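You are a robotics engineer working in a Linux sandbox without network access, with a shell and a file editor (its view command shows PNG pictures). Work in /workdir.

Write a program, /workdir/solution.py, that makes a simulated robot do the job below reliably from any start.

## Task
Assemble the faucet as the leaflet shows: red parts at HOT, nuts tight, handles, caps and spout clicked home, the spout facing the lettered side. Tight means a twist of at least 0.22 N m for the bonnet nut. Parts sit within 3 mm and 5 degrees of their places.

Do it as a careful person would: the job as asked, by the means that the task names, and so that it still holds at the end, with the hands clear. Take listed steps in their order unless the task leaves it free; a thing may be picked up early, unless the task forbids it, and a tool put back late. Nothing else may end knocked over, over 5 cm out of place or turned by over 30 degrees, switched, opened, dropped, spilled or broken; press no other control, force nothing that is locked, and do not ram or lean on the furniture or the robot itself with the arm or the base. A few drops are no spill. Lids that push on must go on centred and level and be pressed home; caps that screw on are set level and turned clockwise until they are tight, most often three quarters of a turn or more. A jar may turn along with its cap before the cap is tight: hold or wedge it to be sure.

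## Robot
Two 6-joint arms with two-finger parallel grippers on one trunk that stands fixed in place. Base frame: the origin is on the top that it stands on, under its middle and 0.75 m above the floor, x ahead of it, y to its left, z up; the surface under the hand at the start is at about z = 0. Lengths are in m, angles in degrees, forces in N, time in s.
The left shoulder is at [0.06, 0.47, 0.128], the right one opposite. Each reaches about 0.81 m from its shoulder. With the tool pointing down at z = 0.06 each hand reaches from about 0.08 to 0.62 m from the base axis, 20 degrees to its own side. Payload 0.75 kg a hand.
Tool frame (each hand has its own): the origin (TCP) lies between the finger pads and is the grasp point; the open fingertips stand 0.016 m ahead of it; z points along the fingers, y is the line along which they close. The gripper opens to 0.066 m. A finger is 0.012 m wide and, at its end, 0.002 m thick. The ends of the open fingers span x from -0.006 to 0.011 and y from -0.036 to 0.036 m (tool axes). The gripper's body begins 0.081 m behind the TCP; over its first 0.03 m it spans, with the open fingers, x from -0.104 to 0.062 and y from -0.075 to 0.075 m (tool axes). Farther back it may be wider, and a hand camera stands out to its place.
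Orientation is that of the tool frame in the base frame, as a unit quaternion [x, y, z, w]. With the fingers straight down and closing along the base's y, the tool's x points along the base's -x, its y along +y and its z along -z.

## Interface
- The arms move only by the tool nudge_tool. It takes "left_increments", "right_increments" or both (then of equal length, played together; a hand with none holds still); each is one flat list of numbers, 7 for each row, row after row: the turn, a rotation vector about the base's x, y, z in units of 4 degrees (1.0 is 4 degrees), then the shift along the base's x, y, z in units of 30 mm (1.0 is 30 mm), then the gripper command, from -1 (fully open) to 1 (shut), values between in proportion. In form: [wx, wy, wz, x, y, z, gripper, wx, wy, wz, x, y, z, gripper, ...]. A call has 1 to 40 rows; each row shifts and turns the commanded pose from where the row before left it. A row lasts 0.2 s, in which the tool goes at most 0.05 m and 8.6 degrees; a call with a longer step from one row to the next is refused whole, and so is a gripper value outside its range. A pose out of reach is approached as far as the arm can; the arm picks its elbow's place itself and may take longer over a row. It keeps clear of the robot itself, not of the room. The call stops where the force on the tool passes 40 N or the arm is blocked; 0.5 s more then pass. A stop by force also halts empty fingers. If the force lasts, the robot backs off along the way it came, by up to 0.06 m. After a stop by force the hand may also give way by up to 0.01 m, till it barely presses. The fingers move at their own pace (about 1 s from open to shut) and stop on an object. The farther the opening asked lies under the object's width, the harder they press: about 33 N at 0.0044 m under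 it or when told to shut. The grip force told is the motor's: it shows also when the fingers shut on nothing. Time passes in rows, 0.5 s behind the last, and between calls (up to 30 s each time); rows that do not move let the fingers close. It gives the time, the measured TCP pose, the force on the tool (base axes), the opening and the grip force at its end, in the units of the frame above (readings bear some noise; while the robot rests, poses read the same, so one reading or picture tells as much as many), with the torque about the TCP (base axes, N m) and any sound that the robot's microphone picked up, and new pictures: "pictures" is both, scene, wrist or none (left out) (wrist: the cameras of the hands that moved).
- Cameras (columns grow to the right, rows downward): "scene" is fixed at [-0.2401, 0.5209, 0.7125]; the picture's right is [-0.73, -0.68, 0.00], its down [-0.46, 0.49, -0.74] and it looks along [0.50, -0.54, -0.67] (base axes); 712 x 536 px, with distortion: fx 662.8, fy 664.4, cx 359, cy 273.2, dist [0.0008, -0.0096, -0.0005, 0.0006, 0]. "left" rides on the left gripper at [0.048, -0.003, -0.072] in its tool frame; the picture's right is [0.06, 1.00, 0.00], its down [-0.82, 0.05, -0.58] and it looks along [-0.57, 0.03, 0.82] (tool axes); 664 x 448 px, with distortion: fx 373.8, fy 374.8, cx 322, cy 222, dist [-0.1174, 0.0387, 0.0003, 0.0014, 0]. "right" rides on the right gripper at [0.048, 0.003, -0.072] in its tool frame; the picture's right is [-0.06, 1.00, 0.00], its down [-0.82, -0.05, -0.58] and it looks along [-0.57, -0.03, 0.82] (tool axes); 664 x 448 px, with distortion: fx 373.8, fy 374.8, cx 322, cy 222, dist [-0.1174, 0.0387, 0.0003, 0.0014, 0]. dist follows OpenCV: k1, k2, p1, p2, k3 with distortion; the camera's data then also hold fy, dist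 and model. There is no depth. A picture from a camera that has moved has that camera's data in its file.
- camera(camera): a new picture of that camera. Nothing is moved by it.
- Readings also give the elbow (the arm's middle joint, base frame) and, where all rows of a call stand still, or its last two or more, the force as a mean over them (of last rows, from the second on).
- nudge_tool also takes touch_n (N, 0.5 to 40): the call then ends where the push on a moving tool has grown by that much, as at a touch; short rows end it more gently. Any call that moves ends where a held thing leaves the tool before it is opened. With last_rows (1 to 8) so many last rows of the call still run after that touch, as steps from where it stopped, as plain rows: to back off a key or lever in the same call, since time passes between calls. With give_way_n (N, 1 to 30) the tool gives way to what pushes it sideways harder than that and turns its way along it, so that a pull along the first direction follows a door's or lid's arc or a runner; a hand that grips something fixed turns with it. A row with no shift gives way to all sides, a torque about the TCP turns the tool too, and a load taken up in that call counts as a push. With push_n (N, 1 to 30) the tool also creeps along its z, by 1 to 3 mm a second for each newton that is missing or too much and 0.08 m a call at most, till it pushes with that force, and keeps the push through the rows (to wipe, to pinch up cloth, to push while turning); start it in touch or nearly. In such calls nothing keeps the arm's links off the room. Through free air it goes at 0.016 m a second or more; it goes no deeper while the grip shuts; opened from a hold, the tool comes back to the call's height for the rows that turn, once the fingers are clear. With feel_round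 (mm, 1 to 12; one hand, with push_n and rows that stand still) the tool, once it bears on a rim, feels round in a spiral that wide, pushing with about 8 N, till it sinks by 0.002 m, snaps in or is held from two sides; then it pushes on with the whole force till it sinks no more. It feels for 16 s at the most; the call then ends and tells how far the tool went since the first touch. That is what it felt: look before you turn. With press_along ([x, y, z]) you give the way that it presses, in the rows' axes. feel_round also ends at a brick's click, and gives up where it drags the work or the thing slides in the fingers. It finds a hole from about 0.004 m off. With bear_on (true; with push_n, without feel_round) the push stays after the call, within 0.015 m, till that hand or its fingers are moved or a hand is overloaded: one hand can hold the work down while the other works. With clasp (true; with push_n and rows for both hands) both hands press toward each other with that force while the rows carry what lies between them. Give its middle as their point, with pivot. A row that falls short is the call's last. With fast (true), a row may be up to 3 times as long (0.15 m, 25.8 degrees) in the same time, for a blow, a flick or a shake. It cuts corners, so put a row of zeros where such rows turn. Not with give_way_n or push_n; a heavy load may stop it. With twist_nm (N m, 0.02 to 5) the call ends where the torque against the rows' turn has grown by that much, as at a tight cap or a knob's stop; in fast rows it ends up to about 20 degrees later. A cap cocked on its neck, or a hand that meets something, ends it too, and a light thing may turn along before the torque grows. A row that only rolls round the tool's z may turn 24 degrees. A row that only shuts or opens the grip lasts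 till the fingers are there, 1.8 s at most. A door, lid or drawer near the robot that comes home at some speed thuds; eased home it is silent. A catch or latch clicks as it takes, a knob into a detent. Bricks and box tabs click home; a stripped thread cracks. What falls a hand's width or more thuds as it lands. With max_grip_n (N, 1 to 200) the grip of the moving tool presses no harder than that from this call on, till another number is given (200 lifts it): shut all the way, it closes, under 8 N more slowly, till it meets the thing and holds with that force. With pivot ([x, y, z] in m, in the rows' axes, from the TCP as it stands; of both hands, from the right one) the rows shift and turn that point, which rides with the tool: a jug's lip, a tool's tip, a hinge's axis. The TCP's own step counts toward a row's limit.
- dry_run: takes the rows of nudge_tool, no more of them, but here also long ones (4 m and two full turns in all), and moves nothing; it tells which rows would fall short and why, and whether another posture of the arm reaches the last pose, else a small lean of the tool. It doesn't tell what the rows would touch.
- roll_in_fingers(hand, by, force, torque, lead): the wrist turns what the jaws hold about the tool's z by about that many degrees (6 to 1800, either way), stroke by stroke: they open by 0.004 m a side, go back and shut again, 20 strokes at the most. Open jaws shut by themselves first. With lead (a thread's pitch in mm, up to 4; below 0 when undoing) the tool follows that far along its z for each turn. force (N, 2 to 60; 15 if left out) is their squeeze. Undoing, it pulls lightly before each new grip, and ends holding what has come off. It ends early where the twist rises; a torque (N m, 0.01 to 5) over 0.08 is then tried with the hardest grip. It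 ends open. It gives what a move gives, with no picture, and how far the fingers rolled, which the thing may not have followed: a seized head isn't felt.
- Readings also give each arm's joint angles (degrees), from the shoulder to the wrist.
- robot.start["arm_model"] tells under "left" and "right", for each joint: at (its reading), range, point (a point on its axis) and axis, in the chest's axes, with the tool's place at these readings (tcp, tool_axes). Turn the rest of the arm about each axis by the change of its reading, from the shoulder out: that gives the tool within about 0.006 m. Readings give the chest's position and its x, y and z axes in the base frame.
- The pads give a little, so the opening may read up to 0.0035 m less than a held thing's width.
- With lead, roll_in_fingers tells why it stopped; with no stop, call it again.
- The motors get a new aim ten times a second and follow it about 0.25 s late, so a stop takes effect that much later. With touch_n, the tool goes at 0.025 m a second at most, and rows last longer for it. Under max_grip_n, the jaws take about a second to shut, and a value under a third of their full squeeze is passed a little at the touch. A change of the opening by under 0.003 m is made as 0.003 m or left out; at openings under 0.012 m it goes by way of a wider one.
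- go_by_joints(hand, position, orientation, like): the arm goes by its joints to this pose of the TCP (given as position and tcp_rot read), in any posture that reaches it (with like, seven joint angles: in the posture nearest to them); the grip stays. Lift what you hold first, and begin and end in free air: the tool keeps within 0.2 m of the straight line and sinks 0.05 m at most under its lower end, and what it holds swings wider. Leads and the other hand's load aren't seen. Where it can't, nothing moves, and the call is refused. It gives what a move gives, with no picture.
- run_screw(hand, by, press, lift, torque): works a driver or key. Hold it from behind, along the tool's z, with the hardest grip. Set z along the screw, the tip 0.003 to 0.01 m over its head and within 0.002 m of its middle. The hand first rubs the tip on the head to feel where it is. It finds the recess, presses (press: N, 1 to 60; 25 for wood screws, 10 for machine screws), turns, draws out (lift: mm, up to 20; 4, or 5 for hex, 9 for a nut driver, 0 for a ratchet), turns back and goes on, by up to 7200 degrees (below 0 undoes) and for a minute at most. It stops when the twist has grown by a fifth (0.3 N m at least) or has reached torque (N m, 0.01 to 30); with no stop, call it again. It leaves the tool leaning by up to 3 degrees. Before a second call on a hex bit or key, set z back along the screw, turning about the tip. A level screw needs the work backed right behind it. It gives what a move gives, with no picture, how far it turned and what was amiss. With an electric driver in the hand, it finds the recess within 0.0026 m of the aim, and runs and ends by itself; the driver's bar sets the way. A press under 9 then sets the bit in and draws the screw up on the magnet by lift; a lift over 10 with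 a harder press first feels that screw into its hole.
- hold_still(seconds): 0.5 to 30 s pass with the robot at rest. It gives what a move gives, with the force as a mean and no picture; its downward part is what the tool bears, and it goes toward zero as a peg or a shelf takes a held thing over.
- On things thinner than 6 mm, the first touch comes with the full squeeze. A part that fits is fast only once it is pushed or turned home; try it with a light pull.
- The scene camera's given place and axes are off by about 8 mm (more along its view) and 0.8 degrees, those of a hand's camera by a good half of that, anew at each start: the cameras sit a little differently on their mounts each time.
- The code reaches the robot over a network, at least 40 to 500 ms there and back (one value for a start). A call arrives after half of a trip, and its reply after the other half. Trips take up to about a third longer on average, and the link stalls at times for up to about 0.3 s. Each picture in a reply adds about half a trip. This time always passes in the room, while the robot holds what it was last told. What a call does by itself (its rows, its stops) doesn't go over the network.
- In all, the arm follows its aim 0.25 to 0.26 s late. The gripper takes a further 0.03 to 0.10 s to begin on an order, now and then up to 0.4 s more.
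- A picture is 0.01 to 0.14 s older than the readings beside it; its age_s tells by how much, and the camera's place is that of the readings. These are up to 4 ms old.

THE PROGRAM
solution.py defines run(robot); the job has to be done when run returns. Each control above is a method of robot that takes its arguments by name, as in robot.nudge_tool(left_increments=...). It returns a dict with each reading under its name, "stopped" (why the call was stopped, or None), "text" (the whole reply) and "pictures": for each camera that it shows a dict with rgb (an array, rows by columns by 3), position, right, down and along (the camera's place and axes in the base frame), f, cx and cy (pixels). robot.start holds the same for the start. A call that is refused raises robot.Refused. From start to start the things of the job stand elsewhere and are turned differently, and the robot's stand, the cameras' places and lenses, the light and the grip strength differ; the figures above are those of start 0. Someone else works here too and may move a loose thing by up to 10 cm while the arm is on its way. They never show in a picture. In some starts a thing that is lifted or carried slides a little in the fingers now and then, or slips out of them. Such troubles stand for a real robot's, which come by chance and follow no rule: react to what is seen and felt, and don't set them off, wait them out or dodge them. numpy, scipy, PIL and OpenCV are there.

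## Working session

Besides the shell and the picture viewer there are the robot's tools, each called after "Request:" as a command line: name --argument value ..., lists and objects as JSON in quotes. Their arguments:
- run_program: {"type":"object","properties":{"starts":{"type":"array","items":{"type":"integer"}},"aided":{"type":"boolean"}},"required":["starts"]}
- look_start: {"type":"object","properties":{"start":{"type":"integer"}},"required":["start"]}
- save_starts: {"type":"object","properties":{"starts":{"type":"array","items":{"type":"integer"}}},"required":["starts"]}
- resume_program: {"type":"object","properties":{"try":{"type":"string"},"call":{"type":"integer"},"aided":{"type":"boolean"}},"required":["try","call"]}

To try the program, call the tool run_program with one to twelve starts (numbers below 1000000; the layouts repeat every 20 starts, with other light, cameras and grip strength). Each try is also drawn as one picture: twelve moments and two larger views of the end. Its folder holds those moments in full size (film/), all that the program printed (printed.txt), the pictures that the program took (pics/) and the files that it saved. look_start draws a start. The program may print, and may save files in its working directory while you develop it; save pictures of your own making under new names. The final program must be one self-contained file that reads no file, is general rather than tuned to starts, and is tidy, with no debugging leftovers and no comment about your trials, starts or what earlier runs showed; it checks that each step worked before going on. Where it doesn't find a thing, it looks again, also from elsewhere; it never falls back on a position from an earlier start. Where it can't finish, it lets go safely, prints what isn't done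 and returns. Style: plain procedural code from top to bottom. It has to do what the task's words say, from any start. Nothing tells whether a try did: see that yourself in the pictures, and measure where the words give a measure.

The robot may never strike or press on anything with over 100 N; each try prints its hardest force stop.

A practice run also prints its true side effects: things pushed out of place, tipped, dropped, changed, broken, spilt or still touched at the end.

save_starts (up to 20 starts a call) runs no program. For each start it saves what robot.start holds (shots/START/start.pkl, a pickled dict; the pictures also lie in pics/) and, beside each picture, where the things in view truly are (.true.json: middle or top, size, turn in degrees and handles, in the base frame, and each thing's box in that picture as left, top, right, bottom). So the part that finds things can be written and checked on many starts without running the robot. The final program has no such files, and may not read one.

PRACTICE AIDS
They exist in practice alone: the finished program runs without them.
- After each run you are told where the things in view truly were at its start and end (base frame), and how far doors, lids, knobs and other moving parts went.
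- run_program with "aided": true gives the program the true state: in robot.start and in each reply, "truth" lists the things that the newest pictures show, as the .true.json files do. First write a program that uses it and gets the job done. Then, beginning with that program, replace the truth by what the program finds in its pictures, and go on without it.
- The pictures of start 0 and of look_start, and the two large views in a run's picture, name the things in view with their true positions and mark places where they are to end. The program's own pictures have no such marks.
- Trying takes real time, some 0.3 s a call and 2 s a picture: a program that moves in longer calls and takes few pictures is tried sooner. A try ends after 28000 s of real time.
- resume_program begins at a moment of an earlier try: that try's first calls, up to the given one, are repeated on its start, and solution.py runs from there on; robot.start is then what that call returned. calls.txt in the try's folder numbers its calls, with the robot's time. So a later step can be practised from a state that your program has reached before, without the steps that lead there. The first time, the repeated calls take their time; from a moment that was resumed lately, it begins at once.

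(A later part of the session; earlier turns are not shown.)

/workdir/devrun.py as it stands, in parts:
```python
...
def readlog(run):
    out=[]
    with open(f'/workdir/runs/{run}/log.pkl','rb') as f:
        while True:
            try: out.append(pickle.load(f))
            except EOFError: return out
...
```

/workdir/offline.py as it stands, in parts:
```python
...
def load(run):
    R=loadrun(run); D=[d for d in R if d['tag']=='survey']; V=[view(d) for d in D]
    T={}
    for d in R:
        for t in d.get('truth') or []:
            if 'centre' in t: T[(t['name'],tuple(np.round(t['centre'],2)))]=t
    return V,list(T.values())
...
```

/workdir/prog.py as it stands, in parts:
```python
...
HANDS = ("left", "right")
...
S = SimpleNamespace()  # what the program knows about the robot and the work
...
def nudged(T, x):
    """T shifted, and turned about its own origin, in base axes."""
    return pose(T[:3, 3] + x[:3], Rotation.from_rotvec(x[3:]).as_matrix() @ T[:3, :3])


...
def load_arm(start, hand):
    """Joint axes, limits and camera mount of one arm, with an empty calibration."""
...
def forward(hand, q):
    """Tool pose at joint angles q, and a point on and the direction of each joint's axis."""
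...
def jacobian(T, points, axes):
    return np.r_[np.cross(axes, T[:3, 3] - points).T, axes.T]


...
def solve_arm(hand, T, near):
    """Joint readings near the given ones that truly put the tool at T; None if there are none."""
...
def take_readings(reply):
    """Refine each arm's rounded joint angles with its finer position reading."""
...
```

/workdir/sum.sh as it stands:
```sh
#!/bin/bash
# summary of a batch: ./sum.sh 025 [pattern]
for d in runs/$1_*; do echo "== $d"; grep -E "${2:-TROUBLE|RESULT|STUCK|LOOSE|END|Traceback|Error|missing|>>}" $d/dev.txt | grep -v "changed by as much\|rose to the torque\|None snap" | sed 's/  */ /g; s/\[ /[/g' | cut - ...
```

```bash
cd /workdir && for d in runs/025_*; do echo $d $(stat -c %y $d/rec/0000.pkl | cut -c12-19) $(stat -c %y $d/ck_found.pkl | cut -c12-19) $(stat -c %y $d/ck_step4.pkl | cut -c12-19) $(stat -c %y $d/dev.txt | cut -c12-19) $(ls $d/rec | wc -l); done; du -sh runs; df -h /workdir | tail -1; ls runs/025_start0; head -5 runs/025_start0/calls.txt; ./sum.sh 025 "refit" 150 | grep -v TROUBLE | awk '{$2="";print}' | cut -c1-110 | head -90
```

```text
runs/025_start0 07:35:05 07:37:54 07:53:18 08:21:50 198
runs/025_start1 07:34:34 07:37:23 07:58:37 08:26:31 303
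runs/025_start19 07:34:34 07:37:14 07:53:37 08:29:40 263
runs/025_start3 07:34:32 07:37:11 07:56:28 08:13:03 150
runs/025_start5 07:34:34 07:37:26 07:59:13 08:25:54 192
2.7G	runs
/dev/vda        252G  4.9G   77G   7% /
calls.txt
ck_found.pkl
ck_step1.pkl
ck_step10.pkl
ck_step11.pkl
ck_step12.pkl
ck_step2.pkl
ck_step3.pkl
ck_step4.pkl
ck_step5.pkl
ck_step6.pkl
ck_step7.pkl
ck_step8.pkl
ck_step9.pkl
dev.txt
film
film.png
log.pkl
pics
printed.txt
rec
shots
solution.py
1 1.8 s nudge_tool
2 4.3 s nudge_tool
3 5.1 s nudge_tool
4 8.4 s nudge_tool
5 9.2 s nudge_tool
== 
[60  refit red valve 0.58 [-0.21 -0.72 0.77 0. -0. 13.51] tilt 0 TRUTH d[1.4 0.2 -0.4] tilt 0
[111  refit blue valve 0.68 [-0.23 0.1 -0.99 -0.43 -0.39 -4.12] tilt 1 TRUTH d[0.6 0. -0.6] tilt 0
[131  refit blue valve 0.68 [-4.01 4.34 1.2 -0. -0. 2.44] tilt 0 TRUTH d[-0.4 0.2 -1.3] tilt 0
[178  refit nut 0.75 [0.19 -0.84 -0.72 0. -0. 0.86] tilt 0 TRUTH d[2.3 -0.1 -0.1] tilt 0
[287  refit nut 0.79 [0.01 -0.61 0.96 -0. -0. -5.37] tilt 0 TRUTH d[0.6 -0.3 -1.4] tilt 0
[313  refit nut 0.68 [-0.4 2.06 0. 0. 0. 3.69] tilt 0 TRUTH d[-1. -1.3 -1. ] tilt 0
[428  refit sleeve 0.62 [0.18 0.34 -3.51 0. -0. -4.89] tilt 0 TRUTH d[-1.4 -0.4 2.6] tilt 0
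[487  refit bell 0.59 [1.26 -1.23 0.69 -0. -0. -3.4 ] tilt 0 TRUTH d[0.9 -0.9 -0.8] tilt 0
[593  refit bell 0.55 [1.37 -3.27 2.25 -1.55 -2.32 -7.54] tilt 16 TRUTH d[1.9 0.3 0.2] tilt 18
[624  refit bell 0.08 [14.1 -3.3 -1.76 -34.57 0.58 -3.82] tilt 180 TRUTH d[-133.6 259.1 51.5] tilt 0
[633  refit bell 0.11 [1.51 -12.92 0.8 1.21 4.77 0.73] tilt 0 TRUTH d[3. -14.3 11.2] tilt 90
[642  refit bell 0.17 [3.38 -9.1 -0.99 -0. -0. 0.11] tilt 0 TRUTH d[-135.8 277.8 53.3] tilt 0
[651  refit bell 0.09 [-3.56 12.42 -0.29 -6.99 4.97 -2.4 ] tilt 31 TRUTH d[-109.9 -133.8 13.6] tilt 90
[660  refit bell 0.17 [12.46 -14.64 -1.52 4.54 -0.86 -0.3 ] tilt 155 TRUTH d[-138.7 257.9 49.2] tilt 0
[671  refit bell 0.14 [-1.19 -4.75 1.19 2.06 4.44 0.49] tilt 8 TRUTH d[2.2 -2.3 10.8] tilt 90
[679  refit bell 0.56 [-0.91 -1.39 -0.63 0.04 -0.09 -0.75] tilt 89 TRUTH d[0.2 1.4 -0.1] tilt 90
[699  refit bell 0.54 [-1.2 2.44 0.61 -0. 0. 9.96] tilt 0 TRUTH d[1.1 0.7 -0.3] tilt 0
[747  refit handle 0.51 [0.15 -0.42 0.82 -0. -0. 1.09] tilt 0 TRUTH d[1.3 0.9 0.1] tilt 0
[768  refit handle 0.54 [-0.88 -1.05 0.46 0. 0. 0.07] tilt 0 TRUTH d[-1.1 0.7 -0.6] tilt 0
[920  refit handle 0.55 [-2.36 2.58 5.17 -0. -0. -0.78] tilt 0 TRUTH d[5.5 -0.1 -0.7] tilt 0
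[946  refit handle 0.57 [-3.14 -7.53 0.35 0. -0. -2.17] tilt 0 TRUTH d[-0.4 -0.2 -0.4] tilt 0
[996  refit handle 0.5 [0.79 4.22 -0.16 1.06 1.49 -0.41] tilt 2 TRUTH d[-1.8 1.3 1.3] tilt 0
[1051  refit handle 0.54 [-0.8 0.11 0.2 0. 0. 0.66] tilt 0 TRUTH d[-1.3 3.6 -1.1] tilt 0
[1074  refit handle 0.65 [-0.2 4.71 0.86 0. -0. -0.25] tilt 0 TRUTH d[-0.9 -0.8 -0.8] tilt 0
[1159  refit red cap 0.85 [0.54 -0. -1.18 -0. 0. 2.4 ] tilt 0 TRUTH d[0.3 -0.9 0.1] tilt 0
[1177  refit red cap 0.83 [0.37 1.11 -1.49 0. 0. -3.09] tilt 0 TRUTH d[0.9 -0.8 0.2] tilt 0
[1213  refit blue cap 0.85 [0.61 -0.59 -0.68 0. 0. 0.93] tilt 0 TRUTH d[-1.4 0.8 0.3] tilt 0
[1253  refit spout 0.69 [-0.2 -0.19 -0.33 -0.41 0.03 0.37] tilt 2 TRUTH d[-0.1 -0.7 1.1] tilt 3
== 
[60  refit red valve 0.56 [0.75 0.59 -0.31 0.45 -1.23 -13.27] tilt 1 TRUTH d[0.5 -0.3 -2.8] tilt 0
[99  refit blue valve 0.58 [0.13 -0.05 -1.85 -2.07 -3.19 -1.04] tilt 91 TRUTH d[-0.1 0. -0.4] tilt 90
[140  refit blue valve 0.78 [0.02 -0.43 -0.25 1.29 -3.43 -0.6 ] tilt 90 TRUTH d[-0.2 0.4 -0.6] tilt 90
[165  refit blue valve 0.65 [2.77 -3.22 1.07 -0. 0. 0. ] tilt 0 TRUTH d[0.5 0.1 -1.1] tilt 0
[217  refit nut 0.82 [0.05 0.12 0.35 0. -0. -2.2 ] tilt 0 TRUTH d[0.4 -0.4 -1.2] tilt 0
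[375  refit nut 0.84 [-0.11 0.22 0.53 0. 0. -0.59] tilt 0 TRUTH d[-0.9 -0.4 -1.4] tilt 0
[401  refit nut 0.66 [-1.9 3.38 0.34 -0. -0. -2.19] tilt 0 TRUTH d[-0.1 -1.1 -0.9] tilt 0
[502  refit sleeve 0.55 [0.46 1.26 0.84 1.57 -4.63 8.09] tilt 5 TRUTH d[-2.7 -0.4 3.1] tilt 0
[602  refit bell 0.44 [0.81 0.87 0.01 2.02 -0.27 -1.43] tilt 2 TRUTH d[1.8 -2.9 -2.4] tilt 0
[647  refit bell 0.53 [2.13 0.19 0.27 -0.35 -2.8 3.78] tilt 3 TRUTH d[0.7 -0. 0.6] tilt 0
[669  refit bell 0.66 [-1.72 1.8 1.65 0. 0. 12.07] tilt 0 TRUTH d[-0.2 -0.3 -1.3] tilt 0
[807  refit handle 0.53 [-0.68 1.14 -0.12 -0. 0. -0.32] tilt 0 TRUTH d[-1.5 -1. 1. ] tilt 0
[859  refit handle 0.48 [0.28 -0.17 0.3 -2.54 -1.22 0.12] tilt 3 TRUTH d[-0.4 -1. -0.2] tilt 0
[910  refit red cap 0.88 [-0.05 0.31 -0.84 -0. 0. 0.85] tilt 0 TRUTH d[-1.2 0.2 -0.1] tilt 0
[954  refit red cap 0.83 [-0.6 -0.97 -3.63 -8.1 4.78 2. ] tilt 0 TRUTH d[1.1 1.3 1.6] tilt 0
[958  refit red cap 0.8 [0.08 0.02 -0.58 0. -0. 0.06] tilt 0 TRUTH d[1. 1.3 2.1] tilt 0
== 
[60  refit red valve 0.63 [0.12 -0.13 0.98 0. 0. 5.48] tilt 0 TRUTH d[0.3 -0.2 -0.4] tilt 0
[102  refit blue valve 0.72 [0.22 -0.52 -0.1 0. -0. 3.79] tilt 0 TRUTH d[-1. 0.2 -0.2] tilt 0
[124  refit blue valve 0.77 [-1.55 2.14 0.71 -0. 0. -0.91] tilt 0 TRUTH d[0.2 -0.1 -0.6] tilt 0
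[156  refit nut 0.81 [0.2 -0.29 0.7 0. -0. -1.69] tilt 0 TRUTH d[0.3 0.2 0.1] tilt 0
[241  refit nut 0.72 [0.35 -0.6 -0.15 -0. -0. -1.89] tilt 0 TRUTH d[-0.7 -0.4 -0.2] tilt 0
[261  refit nut 0.8 [-0.8 2.21 0.22 -0. 0. -4.88] tilt 0 TRUTH d[-0.2 -1.2 -0. ] tilt 0
[367  refit sleeve 0.77 [-0.24 -0.17 0.09 -0.01 -0. 14.81] tilt 0 TRUTH d[1.9 0.7 -0.7] tilt 0
[452  refit sleeve 0.69 [0.88 0.18 -0.52 0. -0. -10.51] tilt 0 TRUTH d[2.1 1.3 -0.9] tilt 0
[559  refit bell 0.61 [0.16 -0.64 0.57 0. -0. 3.78] tilt 0 TRUTH d[-2.5 2.9 -0.8] tilt 0
[613  refit bell 0.59 [0.53 -0.36 0.24 2.14 -0.7 9.78] tilt 15 TRUTH d[-1.5 0.3 -0.7] tilt 14
[653  refit bell 0.59 [-0.59 1.08 -0.94 0. -0. 0.71] tilt 0 TRUTH d[0. -1.1 0.5] tilt 0
[751  refit handle 0.55 [0.32 0.38 -0.03 0. -0. 0.38] tilt 0 TRUTH d[0.8 0.3 -0.6] tilt 0
[770  refit handle 0.57 [-1.67 -1.63 0.89 4.58 1.87 1.44] tilt 5 TRUTH d[-0.6 1.1 -0.9] tilt 0
[784  refit handle 0.57 [0.38 0.06 -0.08 -0. -0. -1.12] tilt 0 TRUTH d[1.1 0.5 -0.4] tilt 0
[812  refit handle 0.53 [3.93 -4.88 0.07 0. -0. -0.67] tilt 0 TRUTH d[-0.5 0.4 -0.2] tilt 0
[859  refit handle 0.62 [0.84 -0.95 1.34 -3.83 -2.44 0.02] tilt 0 TRUTH d[-0.7 -1.3 -0.3] tilt 0
[902  refit red cap 0.89 [-0.14 0.13 -9.88 179.45 14.11 -0. ] tilt 0 TRUTH d[0.7 0. -4.1] tilt 180
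[906  refit red cap 0.84 [0.16 -0.17 9.31 -107.03 -140.65 -4.14] tilt 176 TRUTH d[0.7 -0.4 0.3] tilt 180
[910  refit red cap 0.81 [0.4 0.31 -0.62 -3.71 5.8 2.57] tilt 173 TRUTH d[1.1 -0.1 0.7] tilt 180
[923  refit red cap 0.75 [-0.17 -0.29 -0. 2.49 -3.59 -2.43] tilt 176 TRUTH d[0.7 -0.3 0.3] tilt 180
[1026  refit red cap 0.79 [0.41 0.43 -0.7 -1.74 4.99 -2.93] tilt 175 TRUTH d[0.5 9.4 0.1] tilt 180
[1052  refit red cap 0.82 [-0.04 -12.07 3.16 12.53 0.09 -175.87] tilt 91 TRUTH d[0.9 0.9 -0.9] tilt 90
[1056  refit red cap 0.77 [-0.35 -0.33 0.12 3.46 -8.24 -1.05] tilt 88 TRUTH d[1.1 0.9 -0.9] tilt 90
[1080  refit red cap 0.92 [-1.3 1.49 0.88 -1.84 -5.67 -1.16] tilt 93 TRUTH d[1.6 1.2 -0.3] tilt 90
[1111  refit red cap 0.8 [0.95 -1.16 -0.1 0. 0. 0.45] tilt 0 TRUTH d[-0.8 0.5 0.1] tilt 0
[1151  refit blue cap 0.79 [0.06 0.38 -0.28 0. -0. -0.44] tilt 0 TRUTH d[0.3 -1. -0.1] tilt 0
[1200  refit spout 0.66 [0.27 0.03 -0.65 0.43 -0.07 -0.1 ] tilt 3 TRUTH d[0.8 2.2 1.7] tilt 3
[1248  refit spout 0.06 [4.43 -9.16 -0.92 2.31 -1.54 -1.3 ] tilt 89 TRUTH d[53.9 -465.2 -1.3] tilt 93
[1256  refit spout 0.25 [-11.47 -14.99 0.89 -2.47 -1.45 -0.6 ] tilt 91 TRUTH d[5.6 2.8 -1.6] tilt 93
[1272  refit spout 0.17 [11.73 13.74 3.53 2.91 0.27 -1.95] tilt 88 TRUTH d[-203.4 -488. -14.1] tilt 93
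[1285  refit spout 0.18 [12.48 12.64 -1.67 0.33 0.81 -0.07] tilt 89 TRUTH d[-117.6 -617.6 -7.6] tilt 93
[1319  refit spout 0.29 [-0.64 8.78 0.32 -3.09 -8.81 0.19] tilt 92 TRUTH d[4.2 10.4 -11.4] tilt 93
== 
[60  refit red valve 0.89 [-1.14 0.48 -1.09 -1.98 -2.34 0.06] tilt 91 TRUTH d[1.2 -1. -1.5] tilt 90
[79  refit red valve 0.85 [-4.75 1.93 1.36 0.82 -1. 0.14] tilt 89 TRUTH d[1. -0.6 -1.9] tilt 90
[105  refit red valve 0.67 [-1.03 -2.33 0.93 0. -0.01 14.5 ] tilt 0 TRUTH d[0.6 -0.9 -0.9] tilt 0
[168  refit blue valve 0.73 [-0.13 -0.06 -1.02 0. -0. 5.61] tilt 0 TRUTH d[-0.3 0.1 -0.4] tilt 0
[189  refit blue valve 0.69 [-2.55 5.14 -0.4 -0. -0.01 -0.14] tilt 0 TRUTH d[-0.1 -0.2 0.4] tilt 0
[238  refit nut 0.77 [-0.53 0.31 0.65 0. -0. 1.69] tilt 0 TRUTH d[0.7 -0.7 -0.4] tilt 0
[412  refit nut 0.79 [-0.48 0.13 0.68 -0. -0. 1.73] tilt 0 TRUTH d[-0.3 -0.3 -1. ] tilt 0
[433  refit nut 0.73 [-0.26 2.49 -1.13 -0. -0. -2.61] tilt 0 TRUTH d[-1.2 -1.1 1. ] tilt 0
[540  refit sleeve 0.55 [-0.96 -0.5 1.01 -0.94 0.4 9.67] tilt 1 TRUTH d[0.2 1.2 0.4] tilt 0
[591  refit bell 0.53 [1.31 -0.19 -1.57 0.78 -1.1 -5.74] tilt 1 TRUTH d[-1.4 0.6 0.4] tilt 0
```

```bash
cd /workdir && cat > seg.sh <<'E'
#!/bin/bash
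# ./seg.sh run from to
awk -v a=$2 -v b=$3 '{n=substr($1,2)+0; if(n>=a && n<=b) print}' runs/$1/dev.txt | sed 's/  */ /g; s/\[ /[/g; s/ t[0-9]*\]//' | cut -c1-${4:-175}
E
chmod +x seg.sh; ./seg.sh 025_start0 1155 1186; python3 - <<'E'
import sys; sys.path.insert(0,'/workdir')
from devrun import *
for d in readlog('025_start0'):
    if 1159<=d['n']<=1167: print(d['n'],np.array(d['right_position'])*1e3,d['right_contact_force'],d['right_grip_width'],np.round(np.reshape(d['kw']['right_increments'],(-1,7)).sum(0)*[4,4,4,30,30,30,1],1),d['right_joint angles'])
E
./seg.sh 025_start0 770 800
```

```text
[1155 body 0.9 193 [-0.32 -0.06 0.03 -0.05 -0.03 0.09]
[1155 measure handle 0.62 [0.1 -0.22 1.36 -0.26 -0.11 -0.4 ] [101, 101, 54, -24, -34, -50] TRUTH d[0.8 -0.3 -0. ] tilt 0 yaw 270.0
[1155 RESULT handle cold True 1.4 0.3 -0.4
[1155 CHECKPOINT step9 1155
[1155 PLAN red cap hot right 15.1 tilt 25 at [172. -303. 9.] to None
[1159 refit red cap 0.85 [0.54 -0. -1.18 -0. 0. 2.4 ] tilt 0 TRUTH d[0.3 -0.9 0.1] tilt 0
[1165 at grasp [0.55 -0.76 0.21 0.17 0.15 0.39] F[3.5 -16.5 32.7] M[0.24 -0.4 -0.17] w38.8 g0.0
[1166 >> nudge_tool stopped in row 1 (right hand): the force on the tool passed its limit at 40 N (the reading None
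[1166 shut [1. 4.02 1.05 1.26 0.28 -0.76] F[2.5 3.9 7.5] M[-0.01 0. -0.02] w30.5 g0.1
[1167 TROUBLE the fingers missed the red cap take < fetch < mount < insist
[1173 after search missing []
[1173 PLAN red cap hot right 15.7 tilt 25 at [172. -303. 9.] to None
[1177 refit red cap 0.83 [0.37 1.11 -1.49 0. 0. -3.09] tilt 0 TRUTH d[0.9 -0.8 0.2] tilt 0
[1179 at grasp [0.45 -0.24 0.9 -0.44 0.77 0.06] F[2.7 -3.4 18. ] M[0.2 -0.05 -0.08] w39.8 g0.0
[1180 shut [-0.1 1.36 0.85 0.09 0.93 -0.25] F[2.3 -0.2 14.1] M[-0.05 -0.03 0.01] w19.7 g32.8
[1182 held 0.88 firm [0.16 -0. 0.03 0.09 0.07 -0.27] [20, 10, 12, 12] F[0.1 -0.6 -2.6] M[0.06 -0.09 -0.03] w19.6 g32.9 TRUTH d[1.5 -0.7 0.9] tilt 1 vs 0
[1184 held 0.95 firm [0.36 -0.02 -0.19 -0.06 -0.87 0.17] [21, 14, 14, 14] F[-0.7 0. 0.9] M[-0.11 -0.01 0.01] w19.6 g32.8 TRUTH d[-1.4 -0.3 -1. ] tilt 2 vs 1
[1184 body 0.74 39 [-0.8 0.87 0.01 0. -0. -0.4 ]
1159 [ 193.9 -324.8   64.1] [-0.3, -0.2, 1.6] 0.0407 [ 0.  -0.  -0.   0.   0.   0.  -0.2] [28.4, -12.2, 0.0, 140.4, 20.4, 66.5, -127.9]
1160 [ 184.2 -317.3   42.7] [0.2, 0.5, 2.2] 0.0407 [  0.4   0.1   0.2 -10.3   7.9 -22.7  -0.5] [31.1, -9.7, 0.0, 143.3, 22.4, 60.6, -127.6]
1161 [ 176.5 -311.6   22.9] [-0.6, -4.3, 9.0] 0.0402 [  0.5  -0.1   0.8  -8.9   6.  -20.5  -0.7] [33.1, -6.4, 0.0, 145.5, 24.9, 55.4, -129.8]
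1162 [ 176.8 -311.1   22.6] [0.0, -9.3, 23.4] 0.0393 [ 0.   0.2  0.1 -0.8  0.8 -1.9 -0.2] [33.1, -6.4, 0.0, 145.5, 24.9, 55.2, -129.9]
1163 [ 176.7 -311.2   22.4] [3.0, -12.9, 30.0] 0.0391 [ 0.1 -0.  -0.1 -0.5  0.9 -0.4 -0.2] [33.1, -6.4, 0.0, 145.5, 25.0, 55.1, -129.9]
1164 [ 176.8 -311.1   22.3] [2.6, -14.5, 30.9] 0.0388 [ 0.2 -0.   0.  -0.5  0.9 -0.2 -0.2] [33.1, -6.4, 0.0, 145.6, 25.1, 55.0, -130.4]
1165 [ 176.8 -310.9   22.3] [3.5, -16.5, 32.7] 0.0388 [ 0.   0.1 -0.2 -0.4  0.8  0.1 -0.2] [33.1, -6.4, 0.0, 145.6, 25.1, 55.0, -130.5]
1166 [ 176.9 -306.1   22.9] [2.5, 3.9, 7.5] 0.0305 [-0. -0. -0.  0.  0.  0.  3.] [33.1, -6.4, 0.0, 145.6, 26.8, 54.5, -130.8]
1167 [ 176.8 -308.6   22.7] [-0.2, 0.5, 1.0] 0.0406 [-0.   0.  -0.   0.   0.   0.  -0.7] [33.2, -6.4, 0.0, 145.5, 25.8, 54.8, -130.1]
[776 at grasp [-0.69 0.92 -0.65 0.22 0.08 0.03] F[-0.2 0. -1.5] M[0.04 0.04 -0.03] w40.0 g0.1
[777 shut [-1.14 -1.37 3.78 -0.49 0.12 -0.11] F[0.5 -1.7 0.8] M[0.04 0.04 0.02] w19.6 g33.3
[779 held 0.49 firm [-1.85 -0.08 -0.41 -0.29 -1.25 0.2 ] [27, 7, 1, 26] F[0.6 0.5 -3.1] M[-0.11 -0.03 0.04] w19.6 g32.4 TRUTH d[-0. 1.4 0.2] tilt 2 vs 1
[781 held 0.57 firm [-0.42 0.04 0.14 -0.03 -1.29 -0.02] [39, 25, 27, 15] F[1. -3.3 0.2] M[0.01 0.09 0.02] w19.5 g32.7 TRUTH d[-1.1 2. 1. ] tilt 4 vs 3
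[781 body 0.87 63 [0.35 -0.2 -0.02 -0. 0. 0.47]
[791 sink 0.0 [-0.14 1.12 22.38 -0.07 -0.2 -0.06] F[0.8 -0.3 0.8] M[0.08 0.04 -0.01] w19.6 g33.3
[792 sink 0.0 [-0.62 0.61 19.99 -0.37 -0.09 -0.05] F[-0.3 0.5 1.4] M[0.1 0. -0.01] w19.6 g33.5
[793 sink 0.0 [0.35 1.01 17.74 -0.09 -0.03 -0.12] F[-0.1 0.4 -0.2] M[0.07 0.03 -0.01] w19.6 g33.0
[794 sink 0.0 [0.77 1.19 15.95 -0. -0.25 -0.13] F[0.2 -0.4 1.1] M[0.1 0.05 0.02] w19.6 g33.1
[795 sink 0.0 [0.49 0.66 13.94 -0.23 -0.17 -0.11] F[0.7 -0.8 1.1] M[0.12 0.04 -0.02] w19.6 g33.3
[796 sink 0.0 [0.55 0.12 13.74 -0.4 -0.3 -0.22] F[-0.6 1.5 9.3] M[0.15 0.08 0.04] w19.6 g32.9
[797 sink 3.0 [0.42 0.22 13.69 -0.45 -0.17 0.02] F[1.5 0.4 4.8] M[-0.18 -0.12 -0.03] w19.6 g33.3
[798 sink 6.0 [-0.77 1.5 13.66 -0. 0.27 0.08] F[1.9 -0.1 5.5] M[-0.23 -0.14 0.02] w19.6 g33.0
[799 sink 9.0 [-0.89 1.65 13.58 0.06 0.32 0.05] F[0.2 -0.2 8.8] M[-0.04 -0.07 0.03] w19.6 g32.9
[800 sink 12.0 [-0.95 1.73 13.57 0.05 0.36 0.16] F[1.7 -1.1 11.5] M[-0.23 -0.17 -0.04] w19.6 g32.8
[800 STUCK 0.013574416842680487
```

```bash
cd /workdir && ./seg.sh 025_start5 531 578 150 | grep -v "sink 0.0" ; ./seg.sh 025_start3 587 637 150| grep -v "sink 0.0"; ./seg.sh 025_start19 613 701 150| grep -v "sink 0.0"; ls runs/025_start5/shots | awk -F_ '$1>=531 && $1<=600' | tr '\n' ' '; ls runs/025_start3/shots | awk -F_ '$1>=587 && $1<=650' | tr '\n' ' '
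```

```text
[535 refit bell 0.41 [-0.39 -0.52 -1.03 0.85 1.94 9.5 ] tilt 16 TRUTH d[-3.1 1.2 0.1] tilt 15
[539 at grasp [0.33 0.34 -0.54 -0.08 -0.05 0.09] F[-0.2 0.3 0.8] M[0.02 0.07 -0.01] w65.9 g0.0
[540 shut [1.23 0.94 -0.89 0.12 -0.29 -0.32] F[-0.2 -0.6 4.8] M[-0.03 -0.12 -0.02] w48.0 g33.0
[542 held 0.63 firm [-0.84 0.03 -0.1 -0.19 -1.31 0.42] [39, 25, -8, 26] F[0.7 0.5 -2.9] M[-0.03 -0.07 0. ] w48.0 g32.6 TRUTH d[-2.7 1.9 -1.3] tilt 16 
[544 held 0.63 firm [0.16 0.01 0.23 -0.08 0.65 0.17] [40, 27, -7, -8] F[-2.2 4.7 -1. ] M[-0.06 -0.04 0.01] w48.0 g32.7 TRUTH d[-0.3 0.1 -0.4] tilt 3 v
[544 body 0.65 34 [0.08 -0.67 -0.02 -0.01 0. 0.1 ]
[546 body 0.93 14 [0.15 -0.02 0. 0. -0. -0.15]
[548 body 0.93 58 [-0.42 -1.31 0. -0. -0.01 -0.25]
[550 held 0.62 firm [-0.12 0.03 -0.31 -0.03 -0.71 0.09] [38, 25, -4, -9] F[1.7 -4.3 0.3] M[0.1 0. -0.02] w48.0 g32.6 TRUTH d[-0.5 -1.2 -1.1] tilt 2 vs
[550 body 0.79 38 [0.31 0.53 -0.03 -0.01 0. 0.25]
[556 sink 3.0 [-2.31 3.09 53.07 0.58 0.25 -0.08] F[-2. 3.1 -0.7] M[-0.06 0. -0.03] w48.0 g32.7
[558 sink 3.0 [-0.39 1.98 53.46 0.1 -0.03 -0.02] F[-1.9 1.9 -1. ] M[-0.08 -0.01 0.04] w48.0 g32.8
[559 sink 6.0 [-0.61 2.32 51.15 0.49 -0.03 -0.09] F[-0.4 0.4 0.1] M[0.06 0.02 0. ] w48.0 g32.2
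[560 sink 3.0 [-1.58 0.6 50.95 0.17 0.04 -0.16] F[-1.2 1.5 0.5] M[0.09 0.02 -0.07] w48.0 g32.5
[561 sink 6.0 [-0.57 1.26 50.2 0.26 -0.09 -0.2 ] F[0. -1.2 0.8] M[0. 0.01 0. ] w48.0 g33.1
[562 sink 9.0 [-2.26 4.34 44.31 0.97 0.5 -0.18] F[0. 0.1 1.1] M[0.03 0.01 0. ] w48.0 g32.7
[563 sink 6.0 [-0.88 3.04 42.05 0.65 -0.24 -0.18] F[-0.1 -0.5 1.8] M[0.06 0.03 0. ] w48.0 g32.7
[564 sink 3.0 [-1.35 1.55 42.07 0.24 -0.16 -0.37] F[-1.1 1. 0.3] M[0.05 0.04 -0.02] w48.0 g32.7
[565 sink 6.0 [-1.92 0.75 40.94 0.07 0.1 -0.3 ] F[0.5 -1. 0.1] M[-0.04 -0.03 -0.01] w48.0 g33.2
[566 sink 9.0 [-2.46 4.87 34.11 1.12 0.13 -0.41] F[-0.2 -1.4 1.2] M[0.05 0.04 0.01] w48.0 g33.3
[567 sink 6.0 [-1.78 3.3 32.15 0.46 -0.09 -0.16] F[0.3 -0.6 0.9] M[0.1 0.03 0.02] w48.0 g33.0
[568 sink 3.0 [-1.27 1.3 32.15 -0.17 -0.16 -0.04] F[0.3 -1.1 0.1] M[0.08 0.01 0.01] w48.0 g32.8
[569 sink 6.0 [-3.06 4.53 28.61 0.87 0.2 -0.52] F[-0.3 0.8 -0.5] M[-0.05 0. 0.04] w48.0 g32.7
[570 sink 3.0 [-2.05 3.06 27.55 0.3 0.02 -0.07] F[-0.4 0.2 0. ] M[0.07 0.04 0.03] w48.0 g33.0
[571 sink 6.0 [-2.27 3.77 25.56 0.42 -0.04 -0.43] F[-1.9 1.6 4.6] M[-0.03 -0.03 0.04] w48.0 g32.8
[572 sink 3.0 [-1.58 2.46 25.99 -0.07 -0.18 -0.3 ] F[0.5 -0.2 0.4] M[0.07 0.02 -0.01] w48.0 g33.2
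[573 sink 6.0 [-1.96 4.45 23.69 0.32 0.09 -0.48] F[0.7 -1.1 4.6] M[-0.16 -0.11 -0.01] w48.0 g32.8
[574 sink 3.0 [-1.65 3.27 23.81 0.1 -0.28 -0.38] F[-0.2 0.4 0.1] M[0.07 0.01 -0.01] w48.0 g33.2
[575 sink 6.0 [-1.7 3.79 23.03 0.15 -0.11 -0.45] F[1.2 -3.8 3.7] M[-0.13 -0.11 -0.03] w48.0 g32.9
[576 sink 9.0 [-1.66 3.78 22.77 0.19 -0.26 -0.32] F[2.6 -4.4 7.1] M[-0.08 -0.04 0.02] w48.0 g33.3
[577 sink 12.0 [-1.68 3.71 22.44 0.08 -0.23 -0.29] F[5.4 -8.9 8.1] M[-0.19 -0.11 0.01] w48.0 g33.3
[577 STUCK 0.022441030307253973
[591 refit bell 0.53 [1.31 -0.19 -1.57 0.78 -1.1 -5.74] tilt 1 TRUTH d[-1.4 0.6 0.4] tilt 0
[597 at grasp [-0.15 0.24 -0.1 0.02 0.32 0.12] F[-0.5 -0.4 0. ] M[-0.04 -0.07 -0.03] w66.0 g0.0
[598 shut [-0.43 0.48 -0.24 0.1 0.42 0.14] F[0.2 0.1 0.8] M[-0.07 -0.07 0.01] w47.4 g32.6
[600 held 0.65 firm [0.73 -0.13 -0.96 0.13 0.37 -0.19] [42, 27, 29, 15] F[0.2 -0.3 -2.3] M[-0.07 -0.04 0. ] w47.4 g32.3 TRUTH d[0.8 1. -1.3] tilt 1 vs
[602 held 0.58 firm [0.19 -0. -0.31 -0.09 -0.06 0.15] [34, 25, 24, 23] F[0. -0.2 -2.4] M[-0.07 -0.04 0. ] w47.4 g32.9 TRUTH d[0.9 -0.2 -1.4] tilt 1 vs
[602 body 0.82 51 [-0.49 -0.43 0. 0. -0. -0.13]
[606 sink 3.0 [-0.11 0.68 66.49 0.28 -0.25 -0.44] F[1.2 -0.2 0.2] M[-0.09 -0.05 0. ] w47.4 g32.8
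[608 sink 3.0 [0.31 1.03 65.82 0.3 -0.26 -0.4 ] F[-0.5 -0.4 0. ] M[-0.09 -0.04 0.03] w47.4 g32.7
[609 sink 6.0 [-0.33 2.31 63.16 0.87 0.08 -0.18] F[0.8 -0.5 0.8] M[-0.08 -0.04 0.01] w47.4 g32.9
[610 sink 3.0 [-0.77 2.39 62.65 0.91 0.24 -0.16] F[-0.3 0. -0.2] M[0.05 0.05 -0.03] w47.4 g33.1
[611 sink 6.0 [-1.68 4.36 57.81 1.22 0.43 -0.07] F[1.6 -2. 0.2] M[0.08 0.04 0.02] w47.4 g32.1
[612 sink 3.0 [-0.54 2.36 56.73 0.76 0.19 -0.03] F[0.5 0.5 -0.4] M[0.09 0.06 0.01] w47.4 g32.5
[613 sink 6.0 [-0.37 2.2 52.96 1.01 0.22 -0.41] F[-0.8 -0.2 0. ] M[-0.08 -0.04 0.02] w47.4 g32.5
[614 sink 3.0 [0.43 0.58 52.99 0.54 0.04 -0.13] F[1.3 -4.2 0.9] M[0.09 0.06 -0.04] w47.4 g32.4
[615 sink 6.0 [-0.46 2.12 50.03 0.83 0.19 -0.16] F[1.4 -2.4 -0.7] M[0.02 0.04 -0.01] w47.4 g32.9
[616 sink 3.0 [-0.48 2.47 50.22 0.89 0.18 -0.17] F[0. -0.8 -1.6] M[0. -0.01 0.01] w47.4 g32.5
[617 sink 6.0 [-1.7 3.09 47.64 0.92 0.46 -0.19] F[2. -3.7 0.4] M[0.07 0.03 0. ] w47.4 g33.1
[618 sink 3.0 [-1.6 3.42 46.44 0.88 0.41 -0.16] F[-0.5 1. -1.4] M[0.05 0.04 -0.02] w47.4 g32.5
[619 sink 6.0 [-1.28 4.15 41.38 1.34 0.53 -0.15] F[1. -0.5 0.3] M[0.04 0.07 -0.01] w47.4 g32.6
[620 sink 3.0 [-1.26 2.34 39.98 0.89 0.16 -0.15] F[0.6 -1.3 0.1] M[0.07 0.05 0. ] w47.4 g32.6
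[624 sink 3.0 [-0.41 0.91 36.13 0.19 -0.15 -0.26] F[-1.3 0.8 -0.3] M[-0.02 0.02 0.01] w47.4 g32.5
[625 sink 6.0 [-1.04 1.52 34.78 0.45 0.11 -0.21] F[-1.1 0.8 -0.3] M[-0.09 -0.04 0.02] w47.4 g32.7
[626 sink 3.0 [-1.63 2.32 33.4 0.62 0.27 -0.17] F[1.7 -0.5 0.7] M[0.06 0.05 0.06] w47.4 g32.9
[629 sink 3.0 [-1.49 2.01 30.58 0.32 0.16 -0.07] F[-2.6 2.5 -1.6] M[-0.04 -0.02 0.06] w47.4 g33.1
[630 sink 6.0 [-1.01 2.35 29.76 0.42 0.14 -0.11] F[-0.1 -0.8 0.1] M[0.04 0.01 0. ] w47.4 g32.1
[631 sink 9.0 [-1.07 4.88 26.78 1.06 0.03 -0.16] F[0.2 -0.4 0.4] M[0.01 0.01 -0.01] w47.4 g32.4
[632 sink 6.0 [-1.71 4.46 26.18 0.98 0.12 -0.49] F[-0.8 0.7 0.4] M[0.08 0.03 -0.02] w47.4 g32.8
[633 sink 9.0 [-1.48 4.13 25.98 0.89 0.06 -0.4 ] F[-0.7 0.3 7.1] M[-0.11 -0.04 -0.06] w47.4 g32.8
[634 sink 12.0 [-1.7 4.74 23.81 0.94 0.11 -0.29] F[0.7 -2.2 8.9] M[-0.11 0.02 0.01] w47.4 g33.2
[635 sink 9.0 [-1.6 4.7 23.81 0.95 0.07 -0.3 ] F[-1.8 2.2 5.5] M[-0.07 0.01 -0.02] w47.4 g33.1
[636 sink 12.0 [-1.59 4.62 23.62 0.9 0.02 -0.3 ] F[-0.9 0.3 9.7] M[-0.09 0.04 0.02] w47.4 g32.9
[636 STUCK 0.023621777343906497
[613 refit bell 0.59 [0.53 -0.36 0.24 2.14 -0.7 9.78] tilt 15 TRUTH d[-1.5 0.3 -0.7] tilt 14
[619 at grasp [0.72 0.11 -0.77 -0.05 -0.17 0.22] F[0.5 -0.2 -1.9] M[-0.05 -0.05 0. ] w66.0 g0.0
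[620 shut [0.82 0. -0.09 0.03 -0.18 0.24] F[2.1 -0.8 0.5] M[0.02 0.05 0.02] w47.5 g29.7
[622 held 0.72 firm [-0.27 -0.11 -0.11 0.09 0.01 -0.34] [48, 33, 1, -2] F[1.1 -0.6 -2.4] M[-0.02 -0.07 -0.04] w47.5 g28.9 TRUTH d[-0.9 0.3 -0.6] tilt 
[624 held 0.73 firm [0.08 0.12 -0.12 0.03 -0.04 -0.12] [50, 35, 3, 6] F[-2.3 3.7 -1.3] M[0.04 0.04 0.01] w47.5 g29.9 TRUTH d[0.3 -0.4 -1.2] tilt 1 vs 
[624 body 0.6 25 [0.77 -3.22 0. -0. -0. -0.25]
[626 body 0.89 120 [-0.1 1.06 -0.01 0.01 0. 0.06]
[628 held 0.74 firm [0.07 0. -0.02 -0.02 0.04 0.09] [51, 38, -4, 5] F[0.9 -0.6 1.7] M[0.06 0.01 -0.01] w47.5 g29.5 TRUTH d[0.6 0.2 -0.6] tilt 2 vs 2
[628 body 0.62 26 [0.7 -1.63 0. -0. -0. -0.32]
[630 body 0.9 128 [0.01 -0.6 0.01 -0. 0. -0.01]
[632 held 0.76 firm [0.07 0.02 -0.02 -0.05 0.09 0.2 ] [53, 39, 4, 5] F[0. 0. 0.6] M[0.08 0.03 0. ] w47.5 g29.5 TRUTH d[1.1 -0.4 -1. ] tilt 2 vs 2
[632 body 0.62 26 [1.13 -1.21 0. -0. -0. -0.52]
[634 body 0.89 128 [0.27 -0.1 0.02 -0. 0. 0.03]
[636 held 0.73 firm [0.06 0.01 0.02 0.03 0.05 -0.11] [49, 37, -1, -6] F[0. -0.8 0.7] M[0.04 0.02 -0.01] w47.4 g29.9 TRUTH d[1.5 0.2 -0.4] tilt 2 vs 3
[636 body 0.62 24 [0.07 -1.07 0. -0. -0. -0.26]
[638 body 0.9 128 [-0.16 0.14 0.01 0. 0. -0. ]
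[640 held 0.77 firm [0.02 -0.01 0.01 -0. -0.08 0. ] [53, 38, -5, 0] F[0.1 -1. 0.9] M[0.04 0.01 0.01] w47.4 g29.6 TRUTH d[0.8 -0.3 -0.6] tilt 2 vs 2
[640 body 0.67 24 [1.49 -1.44 0. -0. -0. -0.6 ]
[642 body 0.91 130 [-0.03 0.06 0.52 -0. -0.28 -0.01]
[642 TROUBLE the bell cannot be brought over its place hover < seat < mount < insist
[644 >> nudge_tool stopped in row 22 (left hand): the held thing left the tool; the commanded pose is now the thud
[644 TROUBLE the bell slipped out of the fingers check_grip < send < play < travel < set_down < recover
[649 after search missing []
[649 PLAN bell cold right 8.1 tilt 30 at [127. 69. 1.] to None
[653 refit bell 0.59 [-0.59 1.08 -0.94 0. -0. 0.71] tilt 0 TRUTH d[0. -1.1 0.5] tilt 0
[660 at grasp [-0.77 -0.04 0.02 0.05 0.12 -0.05] F[-0.7 -4.3 0.9] M[-0.04 0.05 0.01] w66.0 g0.0
[661 shut [-0.23 0.93 0.14 0.3 -0.03 -0.13] F[-0.2 -2. 0.3] M[0.02 0. -0.04] w47.4 g29.7
[663 held 0.45 firm [-0.17 -0.01 -0.15 -0.22 -0.28 0.81] [18, 12, -4, -3] F[0.2 -1.4 -2.6] M[0.06 -0.02 -0.07] w47.4 g30.3 TRUTH d[-0.6 -0.4 0.3] tilt
[665 held 0.7 firm [0.26 0.21 -0.18 -0.05 0.96 0.14] [47, 35, 2, 5] F[2.4 3.9 -0.1] M[-0.03 0.08 0.06] w47.4 g30.0 TRUTH d[0.7 0.4 -0.1] tilt 2 vs 2
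[665 body 1.0 42 [-0.14 0.43 -0.04 0.01 0. -0.27]
[677 sink 3.0 [-0.53 -3.07 52.02 -0.64 -0.21 0.33] F[-2. -2.5 -0.5] M[0.04 -0.05 -0.01] w47.4 g29.9
[682 sink 3.0 [-0.62 -3.43 41.06 -0.95 -0.36 0.5 ] F[-0.7 -1.3 -0.9] M[0.05 -0.02 -0.02] w47.4 g30.3
[686 sink 3.0 [0.65 -3.13 34.73 -0.55 -0.61 0.42] F[0.9 1.2 -0.4] M[0.07 -0.06 -0.01] w47.4 g29.9
[690 sink 3.0 [-0.04 -2.84 28.03 -0.42 -0.37 0.08] F[-0.2 -1.2 -0.2] M[0.04 -0.04 -0.05] w47.4 g29.6
[692 sink 3.0 [-0.82 -1.91 26.84 -0.37 -0.36 0.36] F[-0.4 0.1 0.2] M[0.07 -0.02 -0.06] w47.4 g30.0
[695 sink 3.0 [-0.44 -2.4 23.28 -0.03 -0.29 0.06] F[-0.1 2.6 1.5] M[0.2 -0.09 -0.07] w47.4 g29.4
[696 sink 6.0 [-0.49 -2.45 23.56 -0.28 -0.48 0.32] F[0.2 3.5 4.4] M[0.33 -0.12 -0.08] w47.4 g29.7
[697 sink 9.0 [-0.51 -2.83 21.93 -0.71 -0.71 0.79] F[0.5 5.4 6.5] M[0.35 -0.06 -0.12] w47.5 g29.7
[698 sink 6.0 [-0.36 -2.83 21.56 -0.53 -0.82 1.13] F[0.4 2.1 4.8] M[0.09 0.01 0.04] w47.4 g29.6
[699 sink 9.0 [-0.35 -2.65 20.99 -0.78 -0.93 0.75] F[1.7 6.1 9.7] M[0.23 0.07 0.02] w47.4 g29.6
[700 sink 12.0 [-0.25 -2.51 20.59 -0.89 -1.39 1.32] F[2.3 10.7 10.1] M[0.09 0. -0.05] w47.4 g30.1
[700 STUCK 0.020585415284923803
0535_043_refit.jpg 0535_044_refit.jpg 0542_045_held.jpg 0544_046_held.jpg 0544_047_nobody.jpg 0546_048_nobody.jpg 0550_049_held.jpg 0550_050_hover.jpg 0581_051_held.jpg 0581_052_nobody.jpg 0583_053_nobody.jpg 0587_054_held.jpg 0587_055_hover.jpg 0589_056_held.jpg 0589_057_nobody.jpg 0591_058_nobody.jpg 0595_059_held.jpg 0595_060_nobody.jpg 0597_061_nobody.jpg 0591_061_refit.jpg 0591_062_refit.jpg 0600_063_held.jpg 0602_064_held.jpg 0602_065_hover.jpg 0640_066_held.jpg 0640_067_hover.jpg 
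```

```bash
cd /workdir && cat > tmp/lagdata.py <<'E'
import sys; sys.path.insert(0,'/workdir')
from devrun import *
out=[]
for run in sys.argv[1:]:
    L=readlog(run); st=pickle.load(open(f'runs/{run}/rec/0000.pkl','rb'))
    S.arm={h:load_arm(st,h) for h in HANDS}; take_readings(st)
    C={h:forward(h,S.arm[h].q)[0] for h in HANDS}; valid={h:True for h in HANDS}; epoch={h:0 for h in HANDS}
    for d in L[1:]:
        if 't' not in d: continue
        q0={h:S.arm[h].q.copy() for h in HANDS}; take_readings(d)
        for h in HANDS:
            rows=d['kw'].get(h+'_increments')
            if d['call']!='nudge_tool':
                if d['kw'].get('hand')==h: epoch[h]+=1; C[h]=forward(h,S.arm[h].q)[0]
                continue
            if rows is None: continue
            for r in np.reshape(rows,(-1,7)): C[h]=nudged(C[h],np.r_[r[3:6]*0.03,np.radians(r[:3]*4)])
            if d['stopped'] or 'out of reach' in d['text']:
                C[h]=forward(h,S.arm[h].q)[0]; epoch[h]+=1; continue
            qc=solve_arm(h,C[h],S.arm[h].q)
            if qc is None: continue
            T,pts,ax=forward(h,S.arm[h].q)
            out.append(dict(run=run,n=d['n'],h=h,epoch=epoch[h],q=S.arm[h].q.copy(),dq=S.arm[h].q-q0[h],lag=qc-S.arm[h].q,F=np.array(d[h+'_contact_force']),J=jacobian(T,pts,ax),pts=pts,rows=len(rows)//7,t=d['t'],w=d[h+'_grip_width']))
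pickle.dump(out,open('tmp/lag.pkl','wb')); print(len(out))
E
python3 tmp/lagdata.py 025_start0 025_start1 025_start3 025_start5 025_start19
cat > tmp/t.py <<'E'
import pickle,numpy as np
np.set_printoptions(precision=2,suppress=True,linewidth=170)
D=pickle.load(open('tmp/lag.pkl','rb'))
for d in D:
    if d['run']=='025_start3' and 600<=d['n']<=628: print(d['n'],d['epoch'],'dq',np.degrees(d['dq']),'lag',np.degrees(d['lag']),d['F'])
E
python3 - < tmp/t.py
```

```text
6187
600 9 dq [ 0.02 -0.01 -0.1   0.01  0.1   0.01] lag [-0.35 -2.4   0.46  1.2  -0.8  -0.93] [ 0.2 -0.3 -2.3]
601 9 dq [ 14.68  -4.94  -6.1    6.51  11.01 -17.17] lag [-0.15 -2.07 -0.22  1.1  -0.16 -0.96] [-1.3  0.7 -3.1]
602 9 dq [ 0.07 -0.04 -0.04 -0.02  0.    0.  ] lag [-0.22 -2.03 -0.19  1.12 -0.17 -0.96] [ 0.  -0.2 -2.4]
603 9 dq [ 0.2  -0.01 -0.02 -0.06  0.22 -0.47] lag [-0.15 -1.26  0.11  0.98  0.22 -0.83] [ 1.2 -2.7 -0.5]
604 9 dq [ 0.09  0.01  0.11 -0.36  0.28  0.16] lag [-0.24 -0.33  0.29  1.22  0.05 -0.81] [ 0.7 -1.1  0.6]
605 9 dq [ 0.07 -0.03  0.16  0.01 -0.34  0.02] lag [-0.05 -0.08  0.81  0.58 -0.73 -0.23] [ 1.7 -2.   0.4]
606 9 dq [ 0.16  0.    0.21 -0.68  0.03  0.32] lag [-0.21  0.15  0.5   0.98 -0.08 -0.5 ] [ 1.2 -0.2  0.2]
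607 9 dq [-0.02  0.    0.06  0.38 -0.23  0.35] lag [-0.47 -0.03  0.82  1.19 -0.87 -0.93] [ 0.9 -1.3  1.4]
608 9 dq [-0.04  0.01  0.04 -0.4   0.12 -0.37] lag [-0.44  0.18  0.62  1.04 -0.24 -0.8 ] [-0.5 -0.4  0. ]
609 9 dq [ 0.02  0.22  0.07 -0.09  0.35  0.29] lag [-0.45  0.28  0.93  1.22 -0.49 -0.81] [ 0.8 -0.5  0.8]
610 9 dq [-0.01  0.03  0.04  0.12  0.05 -0.01] lag [-0.45 -0.32  0.98  1.35 -1.22 -0.96] [-0.3  0.  -0.2]
611 9 dq [-0.02 -0.02  0.91  0.   -0.53  0.03] lag [-0.43 -0.2   0.4   1.12 -0.57 -1.06] [ 1.6 -2.   0.2]
612 9 dq [ 0.    0.17  0.03  0.05 -0.71 -0.02] lag [-0.42  0.06  0.81  1.34 -0.93 -1.24] [ 0.5  0.5 -0.4]
613 9 dq [-0.    0.35  0.14 -0.   -0.24 -0.42] lag [-0.42  0.05  1.1   1.13 -0.65 -0.85] [-0.8 -0.2  0. ]
614 9 dq [ 0.01  0.02  0.04  0.04 -0.58  0.25] lag [-0.4  -1.55  1.22  1.34 -0.92 -0.89] [ 1.3 -4.2  0.9]
615 9 dq [ 0.   -0.02  0.55 -0.01 -0.21 -0.04] lag [-0.44 -1.75  0.91  1.13 -0.47 -0.84] [ 1.4 -2.4 -0.7]
616 9 dq [-0.01 -0.04  0.01 -0.04  0.08  0.  ] lag [-0.43 -1.9   1.02  1.42 -1.28 -0.93] [ 0.  -0.8 -1.6]
617 9 dq [-0.01 -0.    0.5   0.26 -0.31 -0.11] lag [-0.42 -1.56  0.78  0.94 -0.72 -0.83] [ 2.  -3.7  0.4]
618 9 dq [-0.02 -0.03  0.29 -0.02 -0.32 -0.01] lag [-0.36 -0.47  0.62  1.18 -1.09 -0.83] [-0.5  1.  -1.4]
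619 9 dq [-0.02  0.42  0.26 -0.13 -0.23 -0.  ] lag [-0.14  0.09  0.84  1.1  -0.87 -0.85] [ 1.  -0.5  0.3]
620 9 dq [ 0.15  0.01  0.35 -0.1  -0.94  0.12] lag [-0.25 -0.13  0.86  1.49 -1.01 -1.18] [ 0.6 -1.3  0.1]
621 9 dq [-0.05 -0.01  0.42  0.63 -1.   -0.59] lag [-0.48 -0.11  0.72  1.12 -0.96 -0.85] [ 0.5 -1.1  1.2]
622 9 dq [-0.08  0.02  0.36 -0.   -0.52 -0.01] lag [-0.4  -0.06  0.55  0.84 -0.69 -0.59] [ 1.3 -1.8  0.5]
623 9 dq [ 0.07  0.03  0.02 -0.38 -0.1   0.23] lag [-0.23 -0.    0.75  1.23 -0.9  -0.86] [ 0.1 -0.1  0.3]
624 9 dq [ 0.01  0.01 -0.   -0.02  0.04  0.01] lag [-0.48  0.18  0.09  1.3  -0.27 -0.81] [-1.3  0.8 -0.3]
625 9 dq [-0.    0.12  0.03  0.08  0.2   0.05] lag [-0.47  0.38  0.3   1.   -0.28 -0.86] [-1.1  0.8 -0.3]
626 9 dq [-0.    0.02  0.21  0.04 -0.    0.02] lag [-0.47  0.1   0.66  1.2  -0.74 -0.91] [ 1.7 -0.5  0.7]
627 9 dq [-0.01  0.01  0.47  0.09 -0.8   0.  ] lag [-0.46  0.    0.44  1.38 -0.9  -1.12] [-0.1 -0.4  0.4]
628 9 dq [ 0.    0.02  0.1   0.   -0.11 -0.  ] lag [-0.47  0.1   0.59  1.41 -1.15 -1.32] [ 1.1 -0.5  0.7]
```

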